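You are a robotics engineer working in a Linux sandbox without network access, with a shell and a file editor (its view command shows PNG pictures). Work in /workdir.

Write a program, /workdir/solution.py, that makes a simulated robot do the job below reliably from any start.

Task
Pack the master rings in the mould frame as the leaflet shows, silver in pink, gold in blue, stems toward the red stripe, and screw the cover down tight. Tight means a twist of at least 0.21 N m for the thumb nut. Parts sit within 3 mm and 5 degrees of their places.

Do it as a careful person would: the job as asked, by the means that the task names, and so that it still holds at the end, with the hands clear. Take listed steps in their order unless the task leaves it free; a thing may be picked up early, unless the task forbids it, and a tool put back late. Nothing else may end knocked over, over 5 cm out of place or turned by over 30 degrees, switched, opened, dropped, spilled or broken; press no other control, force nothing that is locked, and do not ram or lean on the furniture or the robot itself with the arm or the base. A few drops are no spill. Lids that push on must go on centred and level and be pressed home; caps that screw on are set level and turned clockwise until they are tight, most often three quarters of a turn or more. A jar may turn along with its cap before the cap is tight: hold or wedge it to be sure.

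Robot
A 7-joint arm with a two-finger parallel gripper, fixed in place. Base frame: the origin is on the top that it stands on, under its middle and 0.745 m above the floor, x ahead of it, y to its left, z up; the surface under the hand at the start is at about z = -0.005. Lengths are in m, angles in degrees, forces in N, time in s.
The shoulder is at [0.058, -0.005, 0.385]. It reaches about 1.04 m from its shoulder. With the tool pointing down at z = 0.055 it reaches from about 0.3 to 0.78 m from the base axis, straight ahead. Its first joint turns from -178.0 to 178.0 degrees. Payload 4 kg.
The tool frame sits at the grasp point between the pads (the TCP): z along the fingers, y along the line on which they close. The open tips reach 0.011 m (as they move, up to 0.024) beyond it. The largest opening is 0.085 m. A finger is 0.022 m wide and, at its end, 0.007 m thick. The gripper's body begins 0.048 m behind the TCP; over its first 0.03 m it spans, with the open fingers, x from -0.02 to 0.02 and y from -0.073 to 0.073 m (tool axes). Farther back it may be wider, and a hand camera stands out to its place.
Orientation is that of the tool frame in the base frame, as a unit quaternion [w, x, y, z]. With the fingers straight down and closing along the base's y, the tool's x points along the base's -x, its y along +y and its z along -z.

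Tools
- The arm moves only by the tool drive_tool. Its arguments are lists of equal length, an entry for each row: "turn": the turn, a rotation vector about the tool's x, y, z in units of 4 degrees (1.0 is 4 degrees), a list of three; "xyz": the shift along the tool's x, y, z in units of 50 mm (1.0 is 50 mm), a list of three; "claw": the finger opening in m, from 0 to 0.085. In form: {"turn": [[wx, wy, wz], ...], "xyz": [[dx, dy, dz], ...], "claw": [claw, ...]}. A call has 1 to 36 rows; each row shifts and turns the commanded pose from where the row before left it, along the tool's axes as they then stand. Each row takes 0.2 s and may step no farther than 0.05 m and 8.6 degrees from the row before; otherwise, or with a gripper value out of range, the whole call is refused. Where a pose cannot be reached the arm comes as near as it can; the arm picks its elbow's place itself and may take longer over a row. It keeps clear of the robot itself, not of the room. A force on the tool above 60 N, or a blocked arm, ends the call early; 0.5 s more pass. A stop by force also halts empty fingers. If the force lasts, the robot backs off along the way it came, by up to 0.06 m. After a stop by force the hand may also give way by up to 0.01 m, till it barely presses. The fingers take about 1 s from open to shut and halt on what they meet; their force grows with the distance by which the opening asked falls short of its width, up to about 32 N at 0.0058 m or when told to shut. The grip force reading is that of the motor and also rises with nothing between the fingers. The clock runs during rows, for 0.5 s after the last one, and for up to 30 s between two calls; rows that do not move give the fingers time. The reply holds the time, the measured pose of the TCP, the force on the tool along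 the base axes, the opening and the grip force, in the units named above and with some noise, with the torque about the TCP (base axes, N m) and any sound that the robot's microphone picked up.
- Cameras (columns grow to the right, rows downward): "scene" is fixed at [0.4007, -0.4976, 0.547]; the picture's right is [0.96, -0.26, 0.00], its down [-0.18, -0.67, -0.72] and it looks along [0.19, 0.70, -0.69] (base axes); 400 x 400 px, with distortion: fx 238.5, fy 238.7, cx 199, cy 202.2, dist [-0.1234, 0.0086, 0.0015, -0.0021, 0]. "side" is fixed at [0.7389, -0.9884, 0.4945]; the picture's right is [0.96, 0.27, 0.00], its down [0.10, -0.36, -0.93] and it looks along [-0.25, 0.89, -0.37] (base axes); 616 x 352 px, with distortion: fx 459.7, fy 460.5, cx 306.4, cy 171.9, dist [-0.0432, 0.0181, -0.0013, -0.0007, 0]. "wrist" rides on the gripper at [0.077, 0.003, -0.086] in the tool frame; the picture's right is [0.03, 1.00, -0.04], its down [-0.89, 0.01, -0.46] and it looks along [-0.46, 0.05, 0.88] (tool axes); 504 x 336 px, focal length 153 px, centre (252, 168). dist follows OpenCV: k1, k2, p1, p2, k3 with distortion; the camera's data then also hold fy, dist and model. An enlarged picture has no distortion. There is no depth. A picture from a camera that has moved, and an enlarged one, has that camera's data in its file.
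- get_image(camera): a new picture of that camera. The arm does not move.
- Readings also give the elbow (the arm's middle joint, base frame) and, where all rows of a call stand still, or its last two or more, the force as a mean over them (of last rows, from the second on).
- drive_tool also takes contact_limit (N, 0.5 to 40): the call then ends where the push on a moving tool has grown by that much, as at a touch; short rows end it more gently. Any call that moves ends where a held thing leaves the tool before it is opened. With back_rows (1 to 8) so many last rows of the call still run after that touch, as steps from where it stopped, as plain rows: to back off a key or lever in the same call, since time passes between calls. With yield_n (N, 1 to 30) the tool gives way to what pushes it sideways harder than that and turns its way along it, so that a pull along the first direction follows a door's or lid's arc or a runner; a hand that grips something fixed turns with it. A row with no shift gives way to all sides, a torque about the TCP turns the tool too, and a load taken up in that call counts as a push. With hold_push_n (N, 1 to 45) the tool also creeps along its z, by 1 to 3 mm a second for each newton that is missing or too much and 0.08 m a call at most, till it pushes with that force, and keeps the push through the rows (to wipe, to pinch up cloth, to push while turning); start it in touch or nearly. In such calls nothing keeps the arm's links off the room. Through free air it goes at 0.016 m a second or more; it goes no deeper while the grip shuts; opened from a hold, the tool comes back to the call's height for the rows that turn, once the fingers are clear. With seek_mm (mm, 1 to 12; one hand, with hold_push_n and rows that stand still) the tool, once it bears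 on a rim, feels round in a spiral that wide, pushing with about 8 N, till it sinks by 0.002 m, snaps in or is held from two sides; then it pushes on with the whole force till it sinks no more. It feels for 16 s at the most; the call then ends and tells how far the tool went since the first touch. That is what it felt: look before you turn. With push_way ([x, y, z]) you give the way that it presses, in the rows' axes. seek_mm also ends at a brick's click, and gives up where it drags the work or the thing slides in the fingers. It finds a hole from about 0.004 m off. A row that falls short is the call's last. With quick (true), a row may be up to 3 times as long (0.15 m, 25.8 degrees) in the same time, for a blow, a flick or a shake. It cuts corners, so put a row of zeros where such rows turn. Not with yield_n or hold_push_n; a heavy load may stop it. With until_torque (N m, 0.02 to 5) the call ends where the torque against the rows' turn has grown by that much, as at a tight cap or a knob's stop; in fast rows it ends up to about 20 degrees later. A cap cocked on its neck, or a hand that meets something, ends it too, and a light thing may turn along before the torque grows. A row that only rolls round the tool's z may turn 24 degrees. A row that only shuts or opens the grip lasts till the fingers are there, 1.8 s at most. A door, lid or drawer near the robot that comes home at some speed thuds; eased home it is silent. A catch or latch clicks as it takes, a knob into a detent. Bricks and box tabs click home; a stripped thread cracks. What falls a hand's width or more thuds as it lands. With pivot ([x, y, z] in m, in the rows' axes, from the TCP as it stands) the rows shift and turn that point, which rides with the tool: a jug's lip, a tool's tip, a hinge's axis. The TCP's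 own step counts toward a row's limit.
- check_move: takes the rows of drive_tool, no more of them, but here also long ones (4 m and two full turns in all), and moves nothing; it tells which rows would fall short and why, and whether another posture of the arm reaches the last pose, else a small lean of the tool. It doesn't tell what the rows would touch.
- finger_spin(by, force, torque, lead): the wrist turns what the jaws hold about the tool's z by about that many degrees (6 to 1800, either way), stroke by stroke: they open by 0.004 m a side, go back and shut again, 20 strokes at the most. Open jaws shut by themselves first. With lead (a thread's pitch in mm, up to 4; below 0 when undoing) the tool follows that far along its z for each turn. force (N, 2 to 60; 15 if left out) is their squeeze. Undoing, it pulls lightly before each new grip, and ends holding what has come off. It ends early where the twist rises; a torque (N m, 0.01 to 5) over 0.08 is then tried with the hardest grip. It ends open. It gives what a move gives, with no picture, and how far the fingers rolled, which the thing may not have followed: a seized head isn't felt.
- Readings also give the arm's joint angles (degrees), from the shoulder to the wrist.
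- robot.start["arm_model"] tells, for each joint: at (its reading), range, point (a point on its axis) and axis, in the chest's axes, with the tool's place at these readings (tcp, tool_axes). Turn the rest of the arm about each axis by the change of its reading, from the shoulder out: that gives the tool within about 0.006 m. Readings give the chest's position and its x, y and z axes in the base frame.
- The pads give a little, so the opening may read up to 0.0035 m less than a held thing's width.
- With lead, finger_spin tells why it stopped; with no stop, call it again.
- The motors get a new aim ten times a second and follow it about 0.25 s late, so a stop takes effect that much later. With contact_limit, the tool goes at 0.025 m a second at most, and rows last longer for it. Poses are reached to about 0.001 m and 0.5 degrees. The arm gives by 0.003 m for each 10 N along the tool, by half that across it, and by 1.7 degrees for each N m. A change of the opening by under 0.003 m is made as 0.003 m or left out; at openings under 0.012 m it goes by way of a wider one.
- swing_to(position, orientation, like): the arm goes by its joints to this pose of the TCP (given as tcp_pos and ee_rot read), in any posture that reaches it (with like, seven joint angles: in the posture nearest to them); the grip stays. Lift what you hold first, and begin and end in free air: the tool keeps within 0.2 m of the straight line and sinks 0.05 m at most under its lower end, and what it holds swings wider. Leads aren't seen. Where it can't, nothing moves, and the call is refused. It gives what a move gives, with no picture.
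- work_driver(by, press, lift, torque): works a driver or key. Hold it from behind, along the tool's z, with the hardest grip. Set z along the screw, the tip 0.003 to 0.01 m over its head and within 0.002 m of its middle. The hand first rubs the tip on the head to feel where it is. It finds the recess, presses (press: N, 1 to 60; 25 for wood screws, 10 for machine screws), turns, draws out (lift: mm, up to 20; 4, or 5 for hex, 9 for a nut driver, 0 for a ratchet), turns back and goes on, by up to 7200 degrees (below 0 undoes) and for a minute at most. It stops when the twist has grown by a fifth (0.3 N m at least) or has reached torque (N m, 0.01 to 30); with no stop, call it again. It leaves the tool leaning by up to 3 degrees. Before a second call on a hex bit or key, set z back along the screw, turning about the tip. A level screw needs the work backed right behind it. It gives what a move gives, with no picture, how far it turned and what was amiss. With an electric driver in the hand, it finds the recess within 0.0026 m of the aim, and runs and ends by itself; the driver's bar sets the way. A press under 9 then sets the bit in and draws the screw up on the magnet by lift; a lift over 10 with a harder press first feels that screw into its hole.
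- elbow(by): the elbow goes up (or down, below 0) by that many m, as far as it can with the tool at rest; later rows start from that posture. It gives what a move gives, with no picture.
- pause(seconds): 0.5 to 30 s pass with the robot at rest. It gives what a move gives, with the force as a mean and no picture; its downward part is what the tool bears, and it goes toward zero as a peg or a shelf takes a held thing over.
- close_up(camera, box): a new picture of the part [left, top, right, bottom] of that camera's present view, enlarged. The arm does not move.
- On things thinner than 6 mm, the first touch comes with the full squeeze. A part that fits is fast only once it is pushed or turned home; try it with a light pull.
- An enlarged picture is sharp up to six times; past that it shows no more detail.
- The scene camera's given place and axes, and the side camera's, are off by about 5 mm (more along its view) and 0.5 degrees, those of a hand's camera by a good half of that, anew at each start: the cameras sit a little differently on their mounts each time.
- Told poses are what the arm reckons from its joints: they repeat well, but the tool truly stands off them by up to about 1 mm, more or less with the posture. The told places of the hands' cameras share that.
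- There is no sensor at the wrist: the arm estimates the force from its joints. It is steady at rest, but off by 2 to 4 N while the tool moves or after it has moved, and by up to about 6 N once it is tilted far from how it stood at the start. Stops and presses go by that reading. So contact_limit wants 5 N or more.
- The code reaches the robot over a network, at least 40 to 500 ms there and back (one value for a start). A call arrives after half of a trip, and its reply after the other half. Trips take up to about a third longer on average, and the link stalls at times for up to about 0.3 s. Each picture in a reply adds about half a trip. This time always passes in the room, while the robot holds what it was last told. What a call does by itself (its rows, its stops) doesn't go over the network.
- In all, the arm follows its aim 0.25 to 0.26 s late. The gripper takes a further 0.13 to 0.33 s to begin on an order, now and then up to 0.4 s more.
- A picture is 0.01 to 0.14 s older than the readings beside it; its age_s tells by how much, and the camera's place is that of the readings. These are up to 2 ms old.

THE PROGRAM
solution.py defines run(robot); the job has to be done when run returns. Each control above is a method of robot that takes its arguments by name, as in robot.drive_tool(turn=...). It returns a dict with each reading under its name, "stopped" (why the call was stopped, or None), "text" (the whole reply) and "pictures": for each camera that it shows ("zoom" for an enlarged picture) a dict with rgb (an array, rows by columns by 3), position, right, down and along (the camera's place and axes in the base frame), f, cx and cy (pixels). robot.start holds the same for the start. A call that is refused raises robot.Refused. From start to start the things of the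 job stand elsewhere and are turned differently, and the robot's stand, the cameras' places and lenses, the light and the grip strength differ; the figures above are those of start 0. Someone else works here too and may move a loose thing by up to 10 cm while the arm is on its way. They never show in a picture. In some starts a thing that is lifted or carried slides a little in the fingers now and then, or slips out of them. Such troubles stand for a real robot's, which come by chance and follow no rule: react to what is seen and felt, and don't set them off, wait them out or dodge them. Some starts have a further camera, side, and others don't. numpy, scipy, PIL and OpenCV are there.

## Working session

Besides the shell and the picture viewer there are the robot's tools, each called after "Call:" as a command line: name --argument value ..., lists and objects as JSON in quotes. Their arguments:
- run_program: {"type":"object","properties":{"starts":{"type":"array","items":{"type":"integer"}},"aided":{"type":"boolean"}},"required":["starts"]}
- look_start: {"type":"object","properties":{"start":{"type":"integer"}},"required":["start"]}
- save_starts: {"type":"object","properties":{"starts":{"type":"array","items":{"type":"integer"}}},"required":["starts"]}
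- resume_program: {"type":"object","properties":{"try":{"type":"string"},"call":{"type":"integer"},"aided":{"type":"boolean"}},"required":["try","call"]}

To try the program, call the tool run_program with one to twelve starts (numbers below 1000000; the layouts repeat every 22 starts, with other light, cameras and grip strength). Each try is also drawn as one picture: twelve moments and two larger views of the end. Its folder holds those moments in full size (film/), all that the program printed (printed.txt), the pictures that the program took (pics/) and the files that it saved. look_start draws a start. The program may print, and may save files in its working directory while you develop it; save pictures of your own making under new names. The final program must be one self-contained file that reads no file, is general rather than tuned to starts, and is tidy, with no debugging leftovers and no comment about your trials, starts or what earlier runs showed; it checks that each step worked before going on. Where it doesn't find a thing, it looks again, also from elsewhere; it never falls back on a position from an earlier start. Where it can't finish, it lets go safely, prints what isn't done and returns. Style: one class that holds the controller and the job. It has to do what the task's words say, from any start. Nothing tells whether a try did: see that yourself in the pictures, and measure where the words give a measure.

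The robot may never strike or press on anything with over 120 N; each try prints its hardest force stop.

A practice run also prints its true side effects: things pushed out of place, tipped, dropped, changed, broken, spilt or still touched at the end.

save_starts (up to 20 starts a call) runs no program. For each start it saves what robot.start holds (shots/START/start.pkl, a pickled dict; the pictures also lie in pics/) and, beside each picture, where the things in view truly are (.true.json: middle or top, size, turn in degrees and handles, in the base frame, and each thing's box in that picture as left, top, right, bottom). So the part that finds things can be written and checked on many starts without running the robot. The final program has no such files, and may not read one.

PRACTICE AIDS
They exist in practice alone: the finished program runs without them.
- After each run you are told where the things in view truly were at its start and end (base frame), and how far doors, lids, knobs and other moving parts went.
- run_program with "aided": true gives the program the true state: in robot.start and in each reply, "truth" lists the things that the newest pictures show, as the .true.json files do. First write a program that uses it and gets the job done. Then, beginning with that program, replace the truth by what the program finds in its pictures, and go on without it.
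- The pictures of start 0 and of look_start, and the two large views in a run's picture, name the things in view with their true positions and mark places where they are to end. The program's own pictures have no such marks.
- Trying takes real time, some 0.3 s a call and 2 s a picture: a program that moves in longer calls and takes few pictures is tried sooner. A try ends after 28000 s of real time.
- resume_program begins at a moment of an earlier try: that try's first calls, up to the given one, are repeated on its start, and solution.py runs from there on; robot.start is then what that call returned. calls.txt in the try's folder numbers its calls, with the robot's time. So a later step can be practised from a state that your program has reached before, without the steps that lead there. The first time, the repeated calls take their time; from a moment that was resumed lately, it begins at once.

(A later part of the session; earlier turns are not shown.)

Call:
run_program --starts '[89,90,98,99,100,101]' --aided true

```text
start 89: the program ran to its end; ended at 1755 s after 1118 calls; force stops 0; side effects: none; picture: runs/060_start89/film.png
truly, at the start (base frame, m): mould clamp base middle [0.338, -0.101, 0.02], turned -139.0 degrees; double mould frame middle [0.372, -0.375, 0.001], turned 63.0 degrees; cover plate middle [0.227, 0.071, 0.005], turned 135.0 degrees; guide pin middle [0.463, -0.169, 0.016], turned 96.0 degrees; rubber bed middle [0.28, 0.302, -0.002], turned 48.0 degrees; master ring middle [0.444, 0.034, 0.014], turned -70.0 degrees; rubber pad middle [0.333, 0.227, 0.007], turned -74.0 degrees; guide pin middle [0.487, -0.201, 0.016], turned -113.0 degrees; rubber bed middle [0.423, 0.124, -0.002], turned 141.0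 degrees; master ring middle [0.463, -0.022, 0.014], turned -71.0 degrees; rubber pad middle [0.693, -0.317, 0.007], turned -76.0 degrees; thumb nut middle [0.588, -0.031, -0.001], turned 69.0 degrees; thumb nut middle [0.668, -0.114, -0.001], turned -35.0 degrees; pin block middle [0.502, -0.221, 0.0], turned -53.0 degrees; wooden block middle [0.693, -0.317, -0.002], turned -76.0 degrees
truly, at the end (base frame, m): mould clamp base middle [0.339, -0.101, 0.02], turned -140.0 degrees; double mould frame middle [0.34, -0.101, 0.015], turned 40.0 degrees; cover plate middle [0.339, -0.1, 0.038], turned 40.0 degrees; guide pin middle [0.364, -0.13, 0.018], turned 70.0 degrees; rubber bed middle [0.365, -0.08, 0.012], turned -140.0 degrees; master ring middle [0.363, -0.078, 0.014], turned -139.0 degrees; rubber pad middle [0.365, -0.08, 0.021], turned -140.0 degrees; guide pin middle [0.314, -0.072, 0.018], turned -20.0 degrees; rubber bed middle [0.315, -0.122, 0.012], turned -139.0 degrees; master ring middle [0.313, -0.12, 0.014], turned -139.0 degrees; rubber pad middle [0.315, -0.121, 0.021], turned 41.0 degrees; thumb nut middle [0.279, -0.151, 0.037], turned -55.0 degrees; thumb nut middle [0.398, -0.05, 0.037], turned 80.0 degrees; ring rest middle [0.467, 0.012, 0.003], turned -71.0 degrees; pin block middle [0.502, -0.222, 0.0], turned -53.0 degrees; wooden block middle [0.334, 0.227, -0.002], turned -73.0 degrees
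The mould is packed, and both nuts are tight.
real 2216 cpu 203 MB 521

start 90: the program ran to its end; ended at 2616 s after 1294 calls; force stops 0; side effects: none; picture: runs/060_start90/film.png
truly, at the start (base frame, m): mould clamp base middle [0.433, -0.257, 0.023], turned 93.0 degrees; double mould frame middle [0.26, -0.105, 0.005], turned -36.0 degrees; cover plate middle [0.642, -0.426, 0.009], turned -60.0 degrees; guide pin middle [0.646, -0.184, 0.019], turned 63.0 degrees; rubber bed middle [0.447, 0.25, 0.001], turned -14.0 degrees; master ring middle [0.572, -0.06, 0.018], turned -61.0 degrees; rubber pad middle [0.381, 0.134, 0.012], turned -40.0 degrees; guide pin middle [0.672, -0.212, 0.019], turned 136.0 degrees; rubber bed middle [0.531, -0.144, 0.001], turned 19.0 degrees; master ring middle [0.543, -0.006, 0.018], turned -79.0 degrees; rubber pad middle [0.87, -0.272, 0.012], turned -55.0 degrees; thumb nut middle [0.543, -0.333, 0.003], turned -109.0 degrees; thumb nut middle [0.884, -0.215, 0.003], turned -78.0 degrees; ring rest middle [0.57, -0.027, 0.007], turned -61.0 degrees; leaflet middle [0.697, 0.068, 0.134], turned -39.0 degrees; pin block middle [0.689, -0.23, 0.003], turned -47.0 degrees
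truly, at the end (base frame, m): mould clamp base middle [0.433, -0.256, 0.023], turned 93.0 degrees; double mould frame middle [0.432, -0.256, 0.018], turned 93.0 degrees; cover plate middle [0.433, -0.255, 0.041], turned -87.0 degrees; guide pin middle [0.396, -0.258, 0.021], turned 33.0 degrees; rubber bed middle [0.434, -0.287, 0.015], turned 93.0 degrees; master ring middle [0.436, -0.287, 0.017], turned 91.0 degrees; rubber pad middle [0.434, -0.287, 0.024], turned -87.0 degrees; guide pin middle [0.47, -0.254, 0.021], turned 123.0 degrees; rubber bed middle [0.431, -0.225, 0.015], turned 93.0 degrees; master ring middle [0.433, -0.224, 0.017], turned 94.0 degrees; rubber pad middle [0.43, -0.224, 0.024], turned 93.0 degrees; thumb nut middle [0.429, -0.181, 0.04], turned -41.0 degrees; thumb nut middle [0.438, -0.332, 0.04], turned -40.0 degrees; pin block middle [0.689, -0.23, 0.003], turned -47.0 degrees
The mould is packed, and both nuts are tight.
real 2880 cpu 240 MB 519

start 98: the program ran to its end; ended at 2486 s after 1504 calls; force stops 0; side effects: none; picture: runs/060_start98/film.png
truly, at the start (base frame, m): mould clamp base middle [0.517, -0.132, 0.019], turned -45.0 degrees; double mould frame middle [0.668, -0.314, 0.002], turned 146.0 degrees; cover plate middle [0.38, 0.037, 0.006], turned 139.0 degrees; guide pin middle [0.622, -0.026, 0.015], turned 161.0 degrees; rubber bed middle [0.269, -0.111, -0.001], turned -83.0 degrees; master ring middle [0.762, -0.263, 0.016], turned 131.0 degrees; rubber pad middle [0.311, 0.16, 0.008], turned -65.0 degrees; guide pin middle [0.593, -0.002, 0.015], turned 48.0 degrees; rubber bed middle [0.484, 0.272, -0.001], turned -100.0 degrees; master ring middle [0.724, -0.219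, 0.016], turned 132.0 degrees; rubber pad middle [0.892, -0.271, 0.008], turned -66.0 degrees; thumb nut middle [0.772, -0.206, 0.0], turned -146.0 degrees; thumb nut middle [0.648, -0.165, 0.0], turned 155.0 degrees; pin block middle [0.575, 0.012, 0.0], turned 141.0 degrees; ring rest middle [0.733, -0.249, 0.005], turned 132.0 degrees; leaflet middle [0.714, 0.087, 0.135], turned -42.0 degrees
truly, at the end (base frame, m): mould clamp base middle [0.515, -0.13, 0.019], turned -47.0 degrees; double mould frame middle [0.515, -0.129, 0.015], turned -47.0 degrees; cover plate middle [0.514, -0.129, 0.036], turned -47.0 degrees; guide pin middle [0.489, -0.153, 0.017], turned -77.0 degrees; rubber bed middle [0.495, -0.107, 0.011], turned -47.0 degrees; master ring middle [0.493, -0.108, 0.014], turned -47.0 degrees; rubber pad middle [0.495, -0.106, 0.02], turned -47.0 degrees; guide pin middle [0.54, -0.105, 0.017], turned 163.0 degrees; rubber bed middle [0.535, -0.151, 0.011], turned -47.0 degrees; master ring middle [0.534, -0.152, 0.014], turned -46.0 degrees; rubber pad middle [0.535, -0.15, 0.02], turned -47.0 degrees; thumb nut middle [0.465, -0.077, 0.035], turned 90.0 degrees; thumb nut middle [0.564, -0.182, 0.035], turned 34.0 degrees; pin block middle [0.575, 0.012, 0.0], turned 141.0 degrees; wooden block middle [0.311, 0.16, -0.001], turned -65.0 degrees; ring rest middle [0.735, -0.25, 0.005], turned 132.0 degrees
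The mould is packed, and both nuts are tight.
real 3259 cpu 233 MB 519

start 99: the program ran to its end; ended at 3733 s after 2015 calls; force stops 0; side effects: none; picture: runs/060_start99/film.png
truly, at the start (base frame, m): mould clamp base middle [0.491, 0.157, 0.022], turned -17.0 degrees; double mould frame middle [0.263, 0.15, 0.004], turned -6.0 degrees; cover plate middle [0.523, -0.019, 0.008], turned -25.0 degrees; guide pin middle [0.649, 0.252, 0.018], turned -174.0 degrees; rubber bed middle [0.14, 0.451, 0.001], turned -124.0 degrees; master ring middle [0.429, 0.286, 0.017], turned -5.0 degrees; rubber pad middle [0.202, 0.267, 0.011], turned 19.0 degrees; guide pin middle [0.684, 0.263, 0.018], turned -42.0 degrees; rubber bed middle [0.024, 0.366, 0.001], turned -174.0 degrees; master ring middle [0.488, 0.272, 0.017], turned -12.0 degrees; rubber pad middle [0.735, 0.135, 0.011], turned 12.0 degrees; thumb nut middle [0.481, 0.355, 0.003], turned -177.0 degrees; thumb nut middle [0.712, 0.263, 0.018], turned -162.0 degrees; leaflet middle [0.478, 0.48, 0.125], turned -2.0 degrees; ring rest middle [0.461, 0.293, 0.007], turned -12.0 degrees; wooden block middle [0.202, 0.267, 0.002], turned 19.0 degrees
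truly, at the end (base frame, m): mould clamp base middle [0.491, 0.157, 0.022], turned -17.0 degrees; double mould frame middle [0.492, 0.157, 0.018], turned 163.0 degrees; cover plate middle [0.523, -0.019, 0.008], turned -25.0 degrees; guide pin middle [0.501, 0.191, 0.02], turned -145.0 degrees; rubber bed middle [0.198, 0.462, 0.001], turned 56.0 degrees; master ring middle [0.429, 0.286, 0.017], turned -5.0 degrees; rubber pad middle [0.202, 0.267, 0.011], turned 19.0 degrees; guide pin middle [0.481, 0.123, 0.02], turned -30.0 degrees; rubber bed middle [0.024, 0.366, 0.001], turned -174.0 degrees; master ring middle [0.488, 0.272, 0.017], turned -12.0 degrees; rubber pad middle [0.735, 0.135, 0.011], turned 12.0 degrees; thumb nut middle [0.481, 0.355, 0.003], turned -177.0 degrees; thumb nut middle [0.711, 0.263, 0.018], turned -162.0 degrees; talc jar middle [0.051, 0.545, 0.044], turned 23.0 degrees; wooden block middle [0.202, 0.267, 0.002], turned 19.0 degrees; leaflet middle [0.478, 0.48, 0.125], turned -2.0 degrees
Not done: the upturned bed cannot be taken the right way; not in place: pink bed, blue bed, silver ring, gold ring, pink pad, blue pad, cover, nut, nut.
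real 3315 cpu 704 MB 519

start 100: the program ran to its end; ended at 1782 s after 1091 calls; force stops 0; side effects: none; picture: runs/060_start100/film.png
truly, at the start (base frame, m): mould clamp base middle [0.453, 0.162, 0.02], turned 164.0 degrees; double mould frame middle [0.673, 0.048, 0.003], turned 38.0 degrees; cover plate middle [0.191, 0.131, 0.007], turned 6.0 degrees; guide pin middle [0.618, 0.193, 0.017], turned -176.0 degrees; rubber bed middle [-0.015, 0.263, 0.0], turned -38.0 degrees; master ring middle [0.435, 0.323, 0.018], turned 33.0 degrees; rubber pad middle [0.093, 0.298, 0.008], turned -22.0 degrees; guide pin middle [0.655, 0.2, 0.017], turned 67.0 degrees; rubber bed middle [0.188, 0.426, 0.0], turned -168.0 degrees; master ring middle [0.387, 0.292, 0.018], turned 33.0 degrees; rubber pad middle [0.855, 0.332, 0.008], turned -20.0 degrees; thumb nut middle [0.708, 0.354, 0.001], turned 10.0 degrees; thumb nut middle [0.535, 0.307, 0.001], turned 87.0 degrees; ring rest middle [0.404, 0.319, 0.007], turned 33.0 degrees; leaflet middle [0.458, 0.51, 0.122], turned -1.0 degrees; wooden block middle [0.093, 0.298, 0.0], turned -22.0 degrees
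truly, at the end (base frame, m): mould clamp base middle [0.453, 0.161, 0.02], turned 164.0 degrees; double mould frame middle [0.453, 0.161, 0.016], turned -16.0 degrees; cover plate middle [0.452, 0.162, 0.037], turned -16.0 degrees; guide pin middle [0.443, 0.127, 0.018], turned -166.0 degrees; rubber bed middle [0.482, 0.152, 0.013], turned 164.0 degrees; master ring middle [0.483, 0.154, 0.015], turned 163.0 degrees; rubber pad middle [0.482, 0.153, 0.021], turned -16.0 degrees; guide pin middle [0.462, 0.195, 0.018], turned 101.0 degrees; rubber bed middle [0.424, 0.169, 0.013], turned 164.0 degrees; master ring middle [0.424, 0.171, 0.015], turned 164.0 degrees; rubber pad middle [0.424, 0.169, 0.021], turned 164.0 degrees; thumb nut middle [0.523, 0.142, 0.036], turned -139.0 degrees; thumb nut middle [0.383, 0.181, 0.036], turned 29.0 degrees; pin block middle [0.677, 0.205, 0.002], turned 12.0 degrees; ring rest middle [0.404, 0.319, 0.007], turned 33.0 degrees; wooden block middle [0.855, 0.332, 0.0], turned -21.0 degrees
The mould is packed, and both nuts are tight.
real 2172 cpu 198 MB 519

start 101: the program ran to its end; ended at 2790 s after 1527 calls; force stops 0; side effects: none; picture: runs/060_start101/film.png
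truly, at the start (base frame, m): mould clamp base middle [0.509, -0.001, 0.025], turned 109.0 degrees; double mould frame middle [0.281, 0.149, 0.007], turned 8.0 degrees; cover plate middle [0.745, 0.08, 0.011], turned -177.0 degrees; guide pin middle [0.566, 0.194, 0.021], turned -59.0 degrees; rubber bed middle [0.048, 0.334, 0.003], turned -98.0 degrees; master ring middle [0.441, 0.19, 0.021], turned -25.0 degrees; rubber pad middle [0.161, 0.343, 0.012], turned 24.0 degrees; guide pin middle [0.604, 0.206, 0.021], turned -79.0 degrees; rubber bed middle [0.243, 0.013, 0.003], turned 49.0 degrees; master ring middle [0.495, 0.168, 0.021], turned -21.0 degrees; rubber pad middle [0.749, 0.389, 0.012], turned -26.0 degrees; thumb nut middle [0.615, 0.353, 0.005], turned -3.0 degrees; thumb nut middle [0.669, 0.32, 0.005], turned -150.0 degrees; ring rest middle [0.473, 0.191, 0.01], turned -21.0 degrees; pin block middle [0.628, 0.213, 0.005], turned 18.0 degrees; leaflet middle [0.436, 0.487, 0.139], turned 1.0 degrees
truly, at the end (base frame, m): mould clamp base middle [0.508, -0.001, 0.025], turned 109.0 degrees; double mould frame middle [0.509, -0.001, 0.021], turned 109.0 degrees; cover plate middle [0.509, -0.002, 0.043], turned 109.0 degrees; guide pin middle [0.473, -0.014, 0.023], turned -54.0 degrees; rubber bed middle [0.52, -0.031, 0.017], turned 109.0 degrees; master ring middle [0.522, -0.031, 0.02], turned 109.0 degrees; rubber pad middle [0.519, -0.032, 0.026], turned -71.0 degrees; guide pin middle [0.545, 0.011, 0.023], turned -101.0 degrees; rubber bed middle [0.498, 0.03, 0.017], turned 109.0 degrees; master ring middle [0.5, 0.03, 0.02], turned 108.0 degrees; rubber pad middle [0.498, 0.029, 0.026], turned 109.0 degrees; thumb nut middle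 [0.533, -0.075, 0.042], turned -171.0 degrees; thumb nut middle [0.483, 0.072, 0.042], turned 67.0 degrees; ring rest middle [0.472, 0.193, 0.01], turned -22.0 degrees; pin block middle [0.627, 0.213, 0.005], turned 17.0 degrees
The mould is packed, and both nuts are tight.
real 3028 cpu 295 MB 520
```

```bash
cd /workdir; ls; ls -d */ | head; ls runs 2>/dev/null | tail -8; cat tools/lg.sh; wc -l src/*
```

```text
__pycache__
build.sh
data
dev
pics
runs
shots
solution.py
src
start0
tmp
tools
__pycache__/
data/
dev/
pics/
runs/
shots/
src/
start0/
tmp/
tools/
058_start66
059_start66
060_start100
060_start101
060_start89
060_start90
060_start98
060_start99
#!/bin/bash
# usage: lg.sh run lines regex
sed -n "$2p" /workdir/runs/$1/log.txt | grep -E "${3:-.}" | sed 's#assemble/install/##; s#run/run/##; s#fetch/##; s/ M \[[^]]*\]//; s/ q \[[^]]*\]//; s/ t[0-9.]* / /; s/  */ /g; s/ cpu.*//; s/{.contact_limit.: [0-9]*}//; s/stopped in row/row/; s/: the force on the tool ch.*/ touch/; s/; the commanded.*//' | cut -c1-150
   202 src/00_head.py
   144 src/10_shapes.py
   340 src/20_vision.py
   147 src/30_motion.py
   142 src/40_paths.py
   137 src/50_survey.py
   279 src/60_finding.py
   374 src/70_handling.py
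   156 src/80_job.py
     3 src/99_run.py
  1924 total
```

```bash
cd /workdir; cat src/00_head.py src/10_shapes.py src/20_vision.py
```

```text
"""Packs two master rings in a double mould frame and screws the cover down."""
import itertools
from collections import namedtuple
from types import SimpleNamespace

import cv2
import numpy as np
from numpy.linalg import inv, norm
from scipy import fft, ndimage
from scipy.spatial.transform import Rotation

MM = 1e-3
X, Y, Z = np.eye(3)
DOWN = np.diag([1.0, -1.0, -1.0, 1.0])

# The parts' proportions in mm; their common scale is measured on the base.
# A part's origin is the middle of its top face, and its -y faces the stripe.
SIZE = {
    "base": (184.0, 120.0, 13.0),
    "frame": (170.4, 92.9, 18.4),
    "cover": (170.4, 92.9, 4.6),
    "bed": (44.6, 69.8, 11.5),
    "upturned bed": (44.6, 69.8, 11.5),
    "pad": (44.5, 69.7, 6.6),
    "ring": (22.0, 22.0, 6.0),
    "pin": (7.4, 7.4, 38.6),
    "lying pin": (7.4, 38.6, 7.4),
    "nut": (28.2, 28.2, 14.5),
    "tumbled nut": (28.2, 28.2, 14.5),
    "upturned nut": (28.2, 28.2, 9.7),
    "block": (164.6, 42.8, 15.5),
}
STUD_X, STUD_HEIGHT = 75.6, 41.0
PIN_Y, PIN_END, HOLE_DEPTH = 36.9, 5.7, 7.4
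WINDOW_X, WINDOW = 31.5, (45.7, 70.9)
RECESS_Y, RECESS, RECESS_DEPTH = 11.5, 23.7, 6.0
STEM, STEM_WIDTH, STEM_HOLDS = 38.7, 2.6, (-19, -25, -31)
RING_REST = ((-58.0, -19.0, 0.0), (58.0, 19.0, 8.0))
KNOB, KNOB_HEIGHT = 23.0, 21.5
HEAD_HEIGHT, HUB, BORE = 9.7, 17.5, 8.0
ROUND, KEYED = ("pin", "nut", "tumbled nut", "upturned nut"), ("bed", "ring")
RUBBER, SUNK = ("bed", "upturned bed", "pad"), ("bed", "ring", "pad")
# Half the width of the bright line along a shiny part.
GLEAM = {"ring": 1.1, "lying pin": 1.7}
# What a part may become by a fall.
TOPPLED = {"pin": ("lying pin", "pin"), "nut": ("tumbled nut", "upturned nut"),
           "bed": ("bed", "upturned bed")}
STOCK = {"base": 1, "frame": 1, "cover": 1, "nut": 2, "bed": 2, "pad": 2, "ring": 2, "block": 1, "pin": 2}
# How high the tops of the parts that wait on rests are over the table.
RAISED = {"pad": 19.0, "ring": 26.0, "pin": 42.0}

# How each kind is held: the turns of the hand on it, the fingers' offsets along it, how deep
# they take it, and the greatest tilt of the hand for seating it (degrees and mm).
Handling = namedtuple("Handling", "yaws offsets depth tilt")
ANY_WAY, ACROSS = range(0, 360, 15), (90, 270)
HANDLING = {
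    "pin": Handling(ANY_WAY, (0,), 12.0, 50),
    "lying pin": Handling(ACROSS, (10, -10), 5.2, 65),
    "frame": Handling(ACROSS, (0,), 15.0, 40),
    "bed": Handling(ACROSS, (0, 8, -8, 15, -15), 4.5, 25),
    "upturned bed": Handling(ACROSS, (15, -15), 9.0, -1),
    "ring": Handling(ACROSS, (0,), 3.9, 15),
    "pad": Handling(ACROSS, (0, 8, -8, 15, -15), 3.3, 10),
    "cover": Handling(ANY_WAY, (0,), 15.0, 40),
    "nut": Handling(ANY_WAY, (0,), 9.0, 50),
    "tumbled nut": Handling(ACROSS, (5, -6), 12.0, -1),
    "upturned nut": Handling(ANY_WAY, (0,), 7.0, -1),
}
# How high over its seat a part meets the mould, and how near it has to get to be let go (mm).
ENTRY = {"pin": (HOLE_DEPTH, 2.5), "frame": (STUD_HEIGHT, 5.0), "bed": (18.4, 15.0),
         "ring": (RECESS_DEPTH, 5.8), "pad": (6.9, 5.4), "cover": (22.6, 4.0), "nut": (9.0, 4.0)}
# Where a part is tried in turn: mm from its seat, in a direction from the fingers' width.
NUDGES = [(distance, direction + side)
          for distance, direction in ((0, 0), (0.8, 0), (0.7, 90), (1.8, 0), (1.5, 60), (1.5, 120), (3, 0), (4.3, 0))
          for side in (0, 180)]
PITCH, NUT_TRAVEL = 1.25, 9.0
# How a fallen part may lean, in degrees about its x and y.
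LEANS = ((0, 0), (15, 0), (-15, 0), (0, 12), (0, -12))
# How a held part may have slid: along the fingers' width and down (mm), and round (degrees).
SLIDES = [*itertools.product((0,), (0, 2, 4, 6, 8, 11), (0, 6, -6, 12, -12, 20, -20)),
          *itertools.product((3, -3, 6, -6), (0,), (0,))]
STROKE_STEP = 8.25
SEATED = 1.1 * MM
TIGHT = 0.21
ATTEMPTS = 12

# The leaflet's order: each part's kind and colour, and its seat on the base in mm.
STEPS = (
    ("pin", None, (0, PIN_Y, 31.2)), ("pin", None, (0, -PIN_Y, 31.2)),
    ("frame", None, (0, 0, 18.4)),
    ("bed", "pink", (-WINDOW_X, 0, 11.5)), ("bed", "blue", (WINDOW_X, 0, 11.5)),
    ("ring", "silver", (-WINDOW_X, RECESS_Y, 11.5)), ("ring", "gold", (WINDOW_X, RECESS_Y, 11.5)),
    ("pad", "pink", (-WINDOW_X, 0, 18.1)), ("pad", "blue", (WINDOW_X, 0, 18.1)),
    ("cover", None, (0, 0, 23.0)),
    ("nut", None, (STUD_X, 0, 37.5)), ("nut", None, (-STUD_X, 0, 37.5)),
)

# The robot's own measures in m.
NARROW, OPEN = 0.0125, 0.085
SHOULDER = np.array([0.06, 0.0, 0.385])
UPPER_ARM, FOREARM, WRIST = 0.4208, 0.3144, 0.3095
NEAREST, FARTHEST = 0.252, 0.728
STAND = (((-0.095, -0.125, 0.06), (0.118, 0.214, 0.1)),
         ((0.015, -0.045, 0.1), (0.105, 0.045, 0.3)),
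         ((-0.095, 0.125, 0.1), (-0.03, 0.195, 1.0)))
ELBOW_FENCE = (((1, 0, 0), 0.11), ((1, -0.6, 0), 0.04))

# The grid on which the room is mapped.
CELL, CORNER, CELLS = 0.01, np.array([-0.6, -1.2, -0.04]), (190, 240, 56)


class Job:
    """The controller and the job."""

    class Trouble(Exception):
        """A step did not work out."""

    def __init__(self, robot):
        self.robot = robot
        self.tool = self.joints = self.gap = self.reply = None
        self.base = self.held = self.grip = self.width = None
        self.note(robot.start)
        self.claw = OPEN
        model, chest = robot.start["arm_model"], self.shift(*robot.start["chest position"])
        chest[:3, :3] = np.transpose(robot.start["chest axes"])
        tool = self.shift(*model["tcp"])
        tool[:3, :3] = Rotation.from_matrix(np.transpose(model["tool_axes"])).as_matrix()
        self.arm = SimpleNamespace(
            at=np.array(model["at"]), limits=np.add(model["range"], (1, -1)).T,
            points=self.apply(chest, model["point"]), axes=model["axis"] @ chest[:3, :3].T,
            tool=chest @ tool)
        self.lens = self.develop(robot.start["pictures"]["wrist"])
        self.mount = inv(self.tool) @ self.lens.told
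        self.correction = np.eye(4)
        self.unit, self.table = MM, -5 * MM
        self.parts, self.rests, self.vacated, self.unreached = [], [], [], []
        self.heights = self.field = None
        self.skins = {}
        self.steps, self.faults = list(STEPS), []

    # ------------------------------------------------------------ geometry

    @staticmethod
    def turn(axis, degrees):
        pose = np.eye(4)
        pose[:3, :3] = cv2.Rodrigues(np.radians(degrees) * np.asarray(axis, float))[0]
        return pose

    @staticmethod
    def shift(x, y, z):
        pose = np.eye(4)
        pose[:3, 3] = x, y, z
        return pose

    @classmethod
    def motion(cls, step):
        """The pose for a shift in mm and a rotation vector in degrees."""
        return cls.shift(*np.multiply(step[:3], MM)) @ cls.turn(step[3:6], 1.0)

    @staticmethod
    def apply(pose, points):
        return np.asarray(points) @ pose[:3, :3].T + pose[:3, 3]

    @staticmethod
    def rotation_vector(pose):
        return Rotation.from_matrix(pose[:3, :3]).as_rotvec(degrees=True)

    @staticmethod
    def bearing(vector):
        return np.degrees(np.arctan2(vector[1], vector[0]))

    @staticmethod
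    def wrap(degrees):
        return (degrees + 180.0) % 360.0 - 180.0

    @classmethod
    def difference(cls, first, second):
        """The distance in m and the angle in degrees between two poses."""
        step = inv(first) @ second
        return norm(step[:3, 3]), norm(cls.rotation_vector(step))

    @classmethod
    def attitude(cls, heading, tilt, roll):
        """The tool pointing down and by tilt toward a heading, its camera side rolled from it."""
        return cls.turn(Z, heading) @ cls.turn(Y, -tilt) @ cls.turn(Z, roll) @ DOWN

    @classmethod
    def above(cls, pose, height):
        return cls.shift(0, 0, height) @ pose

    @classmethod
    def backed(cls, tool, distance):
        """The tool raised within the plane between its fingers."""
        way = Z - tool[:3, 1] * tool[2, 1]
        return cls.shift(*distance * way / norm(way)) @ tool

    @classmethod
    def box(cls, pose, low, high):
        """A box as its inverse pose and its half sizes."""
        low, high = np.asarray(low, float), np.asarray(high, float)
        return inv(pose @ cls.shift(*(low + high) / 2)), np.abs(high - low) / 2

    # -------------------------------------------------------------- shapes

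    @staticmethod
    def line(start, end, count):
        """Edge samples, each a point and its tangent."""
        start, along = np.asarray(start, float), np.subtract(end, start)
        steps = (np.arange(count)[:, None] + 0.5) / count
        return np.hstack([start + steps * along,
                          np.tile(along / norm(along), (count, 1))])

    @staticmethod
    def circle(x, y, z, diameter, count, middle=0.0, span=360.0):
        angle = np.radians(middle + span * ((np.arange(count) + 0.5) / count - 0.5))
        cos, sin, zero = np.cos(angle), np.sin(angle), np.zeros(count)
        return np.column_stack([x + diameter / 2 * cos, y + diameter / 2 * sin, z + zero,
                                -sin, cos, zero])

    @classmethod
    def rectangle(cls, x, y, width, length, pitch):
        corners = [np.array([x + i * width / 2, y + j * length / 2, 0.0])
                   for i, j in ((1, -1), (1, 1), (-1, 1), (-1, -1), (1, -1))]
        return np.vstack([cls.line(a, b, max(2, int(norm(b - a) / pitch)))
                          for a, b in zip(corners, corners[1:])])

    @classmethod
    def rod(cls, start, end, diameter, count, eye):
        """The two sides of a rod as seen from the eye."""
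        side = np.cross(np.subtract(end, start), eye - start)
        side *= diameter / 2 / (norm(side) + 1e-9)
        return np.vstack([cls.line(start + s * side, end + s * side, count) for s in (1, -1)])

    def edges(self, kind, eye):
        """Groups of edge samples that a part shows to an eye, in mm in its own frame.

        A ring or pin that lies somewhere is too shiny for edges, and shows its middle lines.
        """
        width, length, height = SIZE[kind.split()[-1]]
        circle, rectangle = self.circle, self.rectangle
        facing = self.bearing(eye)
        if kind == "base":
            return [rectangle(0, 0, width, length, 6), rectangle(0, -54.3, 175.5, 8.2, 5),
                    np.vstack([circle(0, s * PIN_Y, 0, 8.1, 14) for s in (1, -1)]),
                    np.vstack([circle(s * STUD_X, 0, STUD_HEIGHT, 6.1, 12) for s in (1, -1)])]
        if kind in ("frame", "cover"):
            holes = [circle(s * STUD_X, 0, 0, 9.2, 12) for s in (1, -1)]
            holes += [circle(0, s * PIN_Y, 0, 8.1, 12) for s in (1, -1)]
            groups = [rectangle(0, 0, width, length, 6), np.vstack(holes)]
            windows = [rectangle(s * WINDOW_X, 0, *WINDOW, 5) for s in (1, -1)]
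            return groups + windows if kind == "frame" else groups
        if kind == "bed":
            groove = [self.line((x, -31.2, 0), (x, -1, 0), 12) for x in (2.15, -2.15)]
            return [rectangle(0, 0, width, length, 3), np.vstack(groove),
                    circle(0, RECESS_Y, 0, RECESS, 36, 90, 330)]
        if kind == "ring":
            return [circle(0, 0, -0.6, 19.7, 40, 90, 330),
                    self.line((0, -13, -2.4), (0, 1 - STEM, -2.4), 24)]
        if kind == "held ring":
            return [np.vstack([circle(0, 0, near, diameter, 14, facing, 145),
                               circle(0, 0, -height - near, diameter, 14, facing + 180, 145)])
                    for diameter, near in ((21.8, -5.3), (17.8, -0.7))
                    ] + [self.rod((0, -15, -3), (0, 1 - STEM, -3), STEM_WIDTH, 14, eye)]
        if kind == "held pin":
            return [circle(0, 0, 0, PIN_END, 20), circle(0, 0, 0.9 - height, width, 12, facing, 150)]
        if kind == "lying pin":
            return [self.line((0, 2 - height / 2, -2), (0, height / 2 - 2, -2), 28)]
        if kind in ("nut", "upturned nut"):
            return [circle(0, 0, 0, width, 48), circle(0, 0, height - SIZE[kind][2], BORE, 24)]
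        if kind == "tumbled nut":
            return [self.nut_edges(eye)]
        if kind == "pin":
            return [circle(0, 0, 0, PIN_END, 20),
                    self.rod((0, 0, -2), (0, 0, 2 - height), width, 16, eye)]
        return [rectangle(0, 0, width, length, 3 if kind == "pad" else 5)]

    def nut_edges(self, eye):
        """The edge samples of a nut that its own body does not hide from an eye."""
        width, _, height = SIZE["nut"]
        rims = ((0, width), (0, BORE), (HEAD_HEIGHT, width), (height, HUB), (height, BORE))
        model = np.vstack([self.circle(0, 0, -depth, diameter, 14 + int(diameter)) for depth, diameter in rims]
                          + [self.rod(0 * Z, -HEAD_HEIGHT * Z, width, 4, eye),
                             self.rod(-HEAD_HEIGHT * Z, -height * Z, HUB, 3, eye)])
        rays = eye - model[:, :3]
        steps = model[:, :3] + np.arange(1, 28)[:, None, None] * rays / norm(rays, axis=1, keepdims=True)
        depth = -steps[..., 2]
        body = np.where(depth < HEAD_HEIGHT, width, HUB) * (depth > 0) * (depth < height)
        return model[np.all(2 * norm(steps[..., :2], axis=2) > body - 0.3, axis=0)]

    def extent(self, kind):
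        """How far a part reaches from its origin, seen from above."""
        width, length, _ = SIZE[kind]
        return self.unit * {"ring": STEM, "pin": width / 2,
                            "nut": width / 2}.get(kind, np.hypot(width, length) / 2)

    def boxes(self, kind, pose):
        """The boxes that fill a part."""
        x, y, height = np.divide(SIZE[kind], (2, 2, 1))
        spans = [((-x, -y, -height), (x, y, 0))]
        if kind == "base":
            spans += [((s * STUD_X - 4, -4, 0), (s * STUD_X + 4, 4, STUD_HEIGHT))
                      for s in (1, -1)]
        elif kind == "cover":
            spans.append(((-KNOB / 2, -KNOB / 2, 0), (KNOB / 2, KNOB / 2, KNOB_HEIGHT)))
        elif kind == "ring":
            spans = [((-a, -b, -height), (a, b, 0)) for a, b in ((x, 4), (8, 8), (4, y))]
            spans.append(((-2, -STEM, -height), (2, -y, -1.5)))
        elif kind == "frame":
            inner, outer = WINDOW_X - WINDOW[0] / 2, WINDOW_X + WINDOW[0] / 2
            spans = [((-inner, -y, -height), (inner, y, 0))]
            for s in (1, -1):
                spans += [((s * outer, -y, -height), (s * x, y, 0)),
                          ((-x, s * WINDOW[1] / 2, -height), (x, s * y, 0))]
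        return [self.box(pose, *np.multiply(span, self.unit)) for span in spans]

    @staticmethod
    def tip(gap):
        """How far the finger tips reach beyond the TCP at an opening."""
        return min(0.024, np.sqrt(0.05715 ** 2 - (gap / 2 - 0.0055) ** 2) - 0.03256)

    @classmethod
    def hand_spans(cls, gap):
        """The hand as boxes in the tool frame; the first eight are the fingers' ends."""
        y, tip = gap / 2, cls.tip(gap)
        finger = [((-0.011, y, tip - 0.038), (0.011, y + 0.0075, tip)),
< truncated lines 326-425 >
...)
        return cv2.remap(image, pixels[..., 0], pixels[..., 1], cv2.INTER_LINEAR,
                         borderMode=cv2.BORDER_REPLICATE)

    def detail(self, view, pose):
        """How many pixels a millimetre covers at a pose."""
        return MM * view.f / max(0.05, self.apply(inv(self.eye(view)), pose[:3, 3])[2])

    def ridges(self, view, pixels, normal, width):
        """How much rows of pixels stand out from what lies to both sides of them."""
        width = max(width, 2.0)
        tone = cv2.GaussianBlur(view.tone, (0, 0), width / 4)
        first, second = (self.sample(tone, pixels) - self.sample(tone, pixels + s * normal[:, None])
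                         for s in (width, -width))
        lighter = (first + second).max(axis=2) > 0
        return np.sqrt(np.maximum(0, (first * second).sum(axis=2))) * np.where(lighter, 0.7, 0.15)

    def match_edges(self, view, kind, pose, boxes, reach):
        """Pairs each visible edge sample with the likeliest edge within reach pixels."""
        groups = self.edges(kind, self.apply(inv(pose), self.eye(view)[:3, 3]) / self.unit)
        model = np.vstack(groups)
        points = self.apply(pose, model[:, :3] * self.unit)
        pixels = self.project(view, points)
        tangent = self.project(view, points + 1e-4 * model[:, 3:] @ pose[:3, :3].T) - pixels
        tangent /= norm(tangent, axis=1, keepdims=True) + 1e-12
        normal = tangent[:, ::-1] * (-1, 1)
        steps = np.arange(-reach - 1, reach + 1.01, 0.5)
        across = pixels[:, None] + steps[:, None] * normal[:, None]
        left, middle, right = (self.sample(view.tone, across + s * tangent[:, None])
                               for s in (-1, 0, 1))
        if kind in GLEAM:
            slope = self.ridges(view, across[:, 1:-1], normal, 1.64 * GLEAM[kind] * self.detail(view, pose))
        else:
            profile = (left + middle + right) / 3
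            slope = norm(profile[:, 2:] - profile[:, :-2], axis=2)
        askew = norm(right - left, axis=2)[:, 2:-2] / 2
        before, here, after = slope[:, :-2], slope[:, 1:-1], slope[:, 2:]
        peak = (here >= before) & (here > after) & (here > 2.2 * view.noise) & (here > 1.7 * askew)
        offset = steps[2:-2] + 0.25 * (before - after) / np.minimum(before - 2 * here + after, -1e-6)
        offset = np.where(peak, offset, 1e3)
        rank = np.sqrt(here) * np.exp(-(offset / reach) ** 2)
        rows, best = np.arange(len(model)), rank.argmax(axis=1)
        seen = self.visible(view, points, boxes)
        return SimpleNamespace(
            model=model[:, :3], normal=normal, seen=seen, miss=np.abs(offset).min(axis=1),
            target=pixels + offset[rows, best][:, None] * normal,
            weight=seen * peak[rows, best] * np.minimum(1, here[rows, best] / (8 * view.noise)),
            group=np.repeat(np.arange(len(groups)), [len(group) for group in groups]))

    def fit(self, sightings, kind, freedom, part=None, reaches=(4, 3, 2, 2), pose=None,
            pivot=None, calibrate=False):
        """Moves a part's model onto its edges in some views, and returns its pose.

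        sightings are pairs of a view and the pose that the part seems to have in it.
        freedom holds the expected shifts (mm) and turns (degrees) from pose, along the
        axes of pivot. With calibrate, the scale and the camera's mounting are fitted too.
        """
        views = [view for view, _ in sightings]
        pose = sightings[-1][1] if pose is None else pose
        pivot = pose if pivot is None else pivot
        inner, unit, correction = inv(pivot) @ pose, self.unit, self.correction
        spread = np.r_[freedom, np.multiply((0.05, 4, 4, 4, 0.5, 0.5, 0.5), calibrate)]
        spread[5] *= kind not in ROUND
        free = np.flatnonzero(spread)
        boxes = [self.blockers(view, part) for view in views]

        def unpack(state):
            return (pivot @ self.motion(state[:6]) @ inner, unit * (1 + state[6]),
                    correction @ self.motion(state[7:]))

        def misses(state, matches):
            place, scale, mounting = unpack(state)
            return np.concatenate([
                ((self.project(view, self.apply(place, match.model * scale), view.told @ mounting)
                  - match.target) * match.normal).sum(axis=1)
                for view, match in zip(views, matches)])

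        def improve(state, matches, tolerance):
            trust = np.concatenate([match.weight for match in matches])
            error = misses(state, matches)
            slopes = np.column_stack([
                (misses(state + 1e-3 * spread * (np.arange(13) == i), matches) - error) / 1e-3
                for i in free])
            for _ in range(4):
                weighted = slopes.T * trust / (1 + (error / tolerance) ** 2)
                step = -np.linalg.solve(weighted @ slopes + np.eye(len(free)),
                                        weighted @ error + state[free] / spread[free])
                state[free] += step * spread[free]
                error = error + slopes @ step

        found = np.zeros(13)
        if len(views) > 1:
            own = [self.match_edges(view, kind, seeming, blocking, 2)
                   for (view, seeming), blocking in zip(sightings, boxes)]
            for pixels in (100, 10, 2):
                improve(found, own, pixels)
        for reach in reaches:
            pose, self.unit, self.correction = unpack(found)
            improve(found, [self.match_edges(view, kind, pose, blocking, reach)
                            for view, blocking in zip(views, boxes)], 0.3 * reach)
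        pose, self.unit, self.correction = unpack(found)
        return pose

    def support(self, view, kind, pose, part=None):
        """For each group of a part's edges: the share found in the view, or nan if hidden."""
        match = self.match_edges(view, kind, pose, self.blockers(view, part), 3)
        found = match.miss < np.clip(0.5 * self.detail(view, pose), 1.0, 2.5)
        shares = []
        for index in range(match.group.max() + 1):
            group = match.group == index
            seen = match.seen & group
            shares.append(found[seen].mean() if seen.sum() > 0.25 * group.sum() else np.nan)
        return np.array(shares)

    def colour(self, view, pose, points):
        pixels = self.project(view, self.apply(pose, np.asarray(points)[:, :3] * self.unit))
        return self.sample(view.rgb, pixels[None])[0] + 1.0

    def tint(self, view, kind, pose):
        """The log ratios red to green and blue to green of a ring, a nut or a rubber part."""
        if kind == "ring":
            points = np.vstack([self.line((0, -14, -2), (0, -36, -2), 30),
                                self.circle(0, 0, 0, 19.7, 50)])
            colours = self.colour(view, pose, points)
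            colours = colours[np.argsort(colours.sum(axis=1))[20:]]
        elif kind == "nut":
            colours = self.colour(view, pose, self.circle(0, 0, -HEAD_HEIGHT / 3, HUB + 3, 40))
        else:
            colours = self.colour(view, pose, self.rectangle(0, 0, 34, 58, 4))
        return np.median(np.log(colours[:, (0, 2)] / colours[:, 1:2]), axis=0)

    @staticmethod
    def rubber_colour(red, blue):
        if blue - red > 0.25:
            return "blue"
        return "pink" if red > 0.2 and blue + red / 2 > -0.18 else None

    def likeness(self, view, kind, pose, part=None):
        """How well a view shows a part of this kind at this pose, from 0 to 1."""
        shares = self.support(view, kind, pose, part)
        if kind == "base":
            shares = shares[:2]
        hidden = np.isnan(shares)
        if hidden.mean() > (0 if part is None else 0.5) or (kind == "ring" and hidden[0]):
            return 0.0
        score = (np.nanmean(shares) + np.nanmin(shares)) / 2
        if kind == "ring" and part and part.colour and self.rubber_colour(*0.6 * self.tint(view, kind, pose)):
            return 0.0
        if kind == "pin":
            score = 0.6 * np.nan_to_num(shares[0]) ** 2 + 0.4 * score
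        if kind == "cover" and np.nan_to_num(self.support(view, "frame", pose, part)[2:]).mean() > 0.5:
            return 0.0
        if kind == "lying pin":
            middle, *sides = (self.colour(view, pose, self.line((x, -28, -2), (x, 28, -2), 28)).min(axis=1)
                              for x in (0, -3, 3))
            gleam = np.log(middle / np.maximum(*sides))
            beyond = max(0, gleam[:3].min(), gleam[-3:].min())
            score *= np.clip((np.percentile(gleam[6:-6], 15) - beyond) / 0.35, 0, 1)
        if kind in TOPPLED["nut"]:
            red, blue = self.tint(view, "nut", pose)
            brass = -0.1 < red < 0.7 and red + blue < -0.22
            score = brass * score ** (2 if kind == "tumbled nut" else 1)
        if kind in ("pad", "upturned bed"):
            recess = [np.nan_to_num(self.support(view, "bed", pose @ self.turn(Z, yaw), part)[1:]).mean()
                      for yaw in (0, 180)]
            if max(recess) > 0.5 or self.rubber_colour(*self.tint(view, kind, pose)) is None:
                return 0.0
        if kind == "base" and part is None:
            stripe, plate = (np.median(self.colour(view, pose, self.line((-80, y, 0), (80, y, 0), 30)),
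                                       axis=0) for y in (-54.3, -20))
            if stripe[0] / stripe[1] < 1.4 * plate[0] / plate[1]:
                return 0.0
        return score

    def outlines(self, kind, pitch, eye):
        """The turns in which a part is sought, each with its edges as they seem to lie on the level.

        Points (in mm) and tangents are complex numbers.
        """
        if kind == "tumbled nut":
            flatten = np.array([1, 1j, -(eye[0] + 1j * eye[1]) / eye[2]])
            for lean in range(0, 181, 18):
                for yaw in np.linspace(0, 360, 2 + int(20 * np.sin(np.radians(lean))))[1:]:
                    turn = self.turn(Z, yaw) @ self.turn(Y, lean)
                    model = self.nut_edges(eye @ turn[:3, :3] / self.unit)
                    yield turn, *(model.reshape(-1, 2, 3) @ (flatten @ turn[:3, :3])).T
            return
        model = np.vstack(self.edges(kind, 1e4 * Z))
        model = model[(np.abs(model[:, 2]) < 4) & (np.abs(model[:, 5]) < 0.1)]
        points, along = model[:, :2] @ (1, 1j), model[:, 3:5] @ (1, 1j)
        if kind == "lying pin":
            beyond = points[abs(points) < 4] + [[24j], [-24j]]
            points, along = np.append(points, beyond), np.append(along, np.ones(beyond.size))
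        if kind in GLEAM:
            aside = GLEAM[kind] * (1j * along if kind == "ring" else 1)
            points, along = np.r_[points + aside, points - aside], np.tile(along, 2)
        span = 0 if kind in ROUND else 360 if kind in (*KEYED, "base") else 180
        count = max(1, int(np.radians(span) * np.abs(points).max() * self.unit / pitch / 2.5))
        for yaw in np.arange(count) * span / count:
            spin = np.exp(1j * np.radians(yaw))
            yield self.turn(Z, yaw), points * spin, along * spin

    @staticmethod
    def template(points, along, cells):
        """The spectrum of an outline on a grid, as a field of its normals' doubled angles."""
        image, at = np.zeros((cells, cells), np.complex64), np.round(points)
        np.add.at(image, (at.imag.astype(int), at.real.astype(int)), -np.exp(2j * np.angle(along)) / len(along))
        return np.conj(fft.fft2(image))

    def detect(self, view, kind, centre, radius, part=None, most=3):
        """Finds parts of a kind whose top is near the height of centre, within radius of it.

        Returns (likeness, pose) pairs, the best first.
        """
        eye = self.eye(view)[:3, 3] - centre
        if kind == "tumbled nut" and radius > 0.3 * norm(eye):
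            spots = [centre, *self.circle(*centre, np.sqrt(3) * radius, 6)[:, :3]]
            found = [hit for spot in spots for hit in self.detect(view, kind, spot, radius / 2, part, 2)]
            return sorted(found, key=lambda hit: -hit[0])
        fine = norm(eye) / view.f < 0.8 * MM and radius < 0.17
        pitch = {"pin": 0.4, "ring": 0.7 if fine else 1.0, "bed": 1.5, "pad": 1.5, "frame": 2.0,
                 "cover": 2.0, "block": 2.0, "base": 2.0 if part else 3.0}.get(kind, 1.0) * MM
        cells = fft.next_fast_len(int(2 * (radius + self.extent(kind)) / pitch))
        corner = np.asarray(centre[:2]) - pitch * cells / 2
        mapping = self.homography(view, corner, centre[2], pitch)
        flags = cv2.INTER_LINEAR | cv2.WARP_INVERSE_MAP
        shrink = pitch * view.f / norm(eye)
        tone = cv2.GaussianBlur(view.tone, (0, 0), max(0.1, 0.5 * shrink))
        if kind == "tumbled nut":
            # The knurling shows in the brightness, and the outline in the hue.
            tone *= (tone.mean() / tone.mean(axis=2, keepdims=True)) ** 0.8
        flat = cv2.warpPerspective(tone, mapping, (cells, cells), flags=flags,
                                   borderValue=(np.nan,) * 3)
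        down, across = np.nan_to_num(np.gradient(flat, axis=(0, 1)))
        field = ((across + 1j * down) ** 2).sum(axis=2)
        power = cv2.GaussianBlur(np.abs(field), (0, 0), 1.5)
        field /= (np.abs(field) + power) / 2 + (3 * view.noise) ** 2
        spectrum = fft.fft2(ndimage.gaussian_filter(field, 0.7).astype(np.complex64))
        inside = np.hypot(*np.indices((cells, cells)) - cells / 2) * pitch <= radius
        best, which = np.zeros((cells, cells), np.float32), np.zeros((cells, cells), int)
        outlines, rivals = list(self.outlines(kind, pitch, eye)), []
        for index, (_, points, along) in enumerate(outlines):
            score = fft.ifft2(spectrum * self.template(points * self.unit / pitch, along, cells)).real
            which[score > best] = index
            best = np.maximum(best, score)
            if kind == "tumbled nut":
                cell = np.unravel_index((score * inside).argmax(), score.shape)
                rivals.append((-score[cell], cell, index))
        apart = 2 * int(0.4 * min(SIZE[kind][:2]) * self.unit / pitch) + 1
        summits = np.nonzero((best == ndimage.maximum_filter(best, apart)) & (best > 0.25) & inside)
        peaks = sorted((-best[cell], cell, which[cell]) for cell in zip(*summits))[:most]
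        peaks += [rival for rival in sorted(rivals)[:24] if -rival[0] > 0.25]
        found, reach, lean = [], max(3, round(2 * shrink)), 15 * (kind == "tumbled nut")
        rise = {"base": 15, "tumbled nut": 9, "pin": 0, "lying pin": 0, "ring": 0}.get(kind, 3)
        rise *= part is None or part.seat is None
        for _, cell, index in peaks:
            pose = self.shift(*corner + pitch * np.flip(cell), centre[2]) @ outlines[index][0]
            pose = self.fit([(view, pose)], kind, (9, 9, rise, lean, lean, 9), part,
                            (reach,) * (3 if lean else 1) + (3, 2))
            found.append((self.likeness(view, kind, pose, part), pose))
        return sorted(found, key=lambda hit: -hit[0])
```

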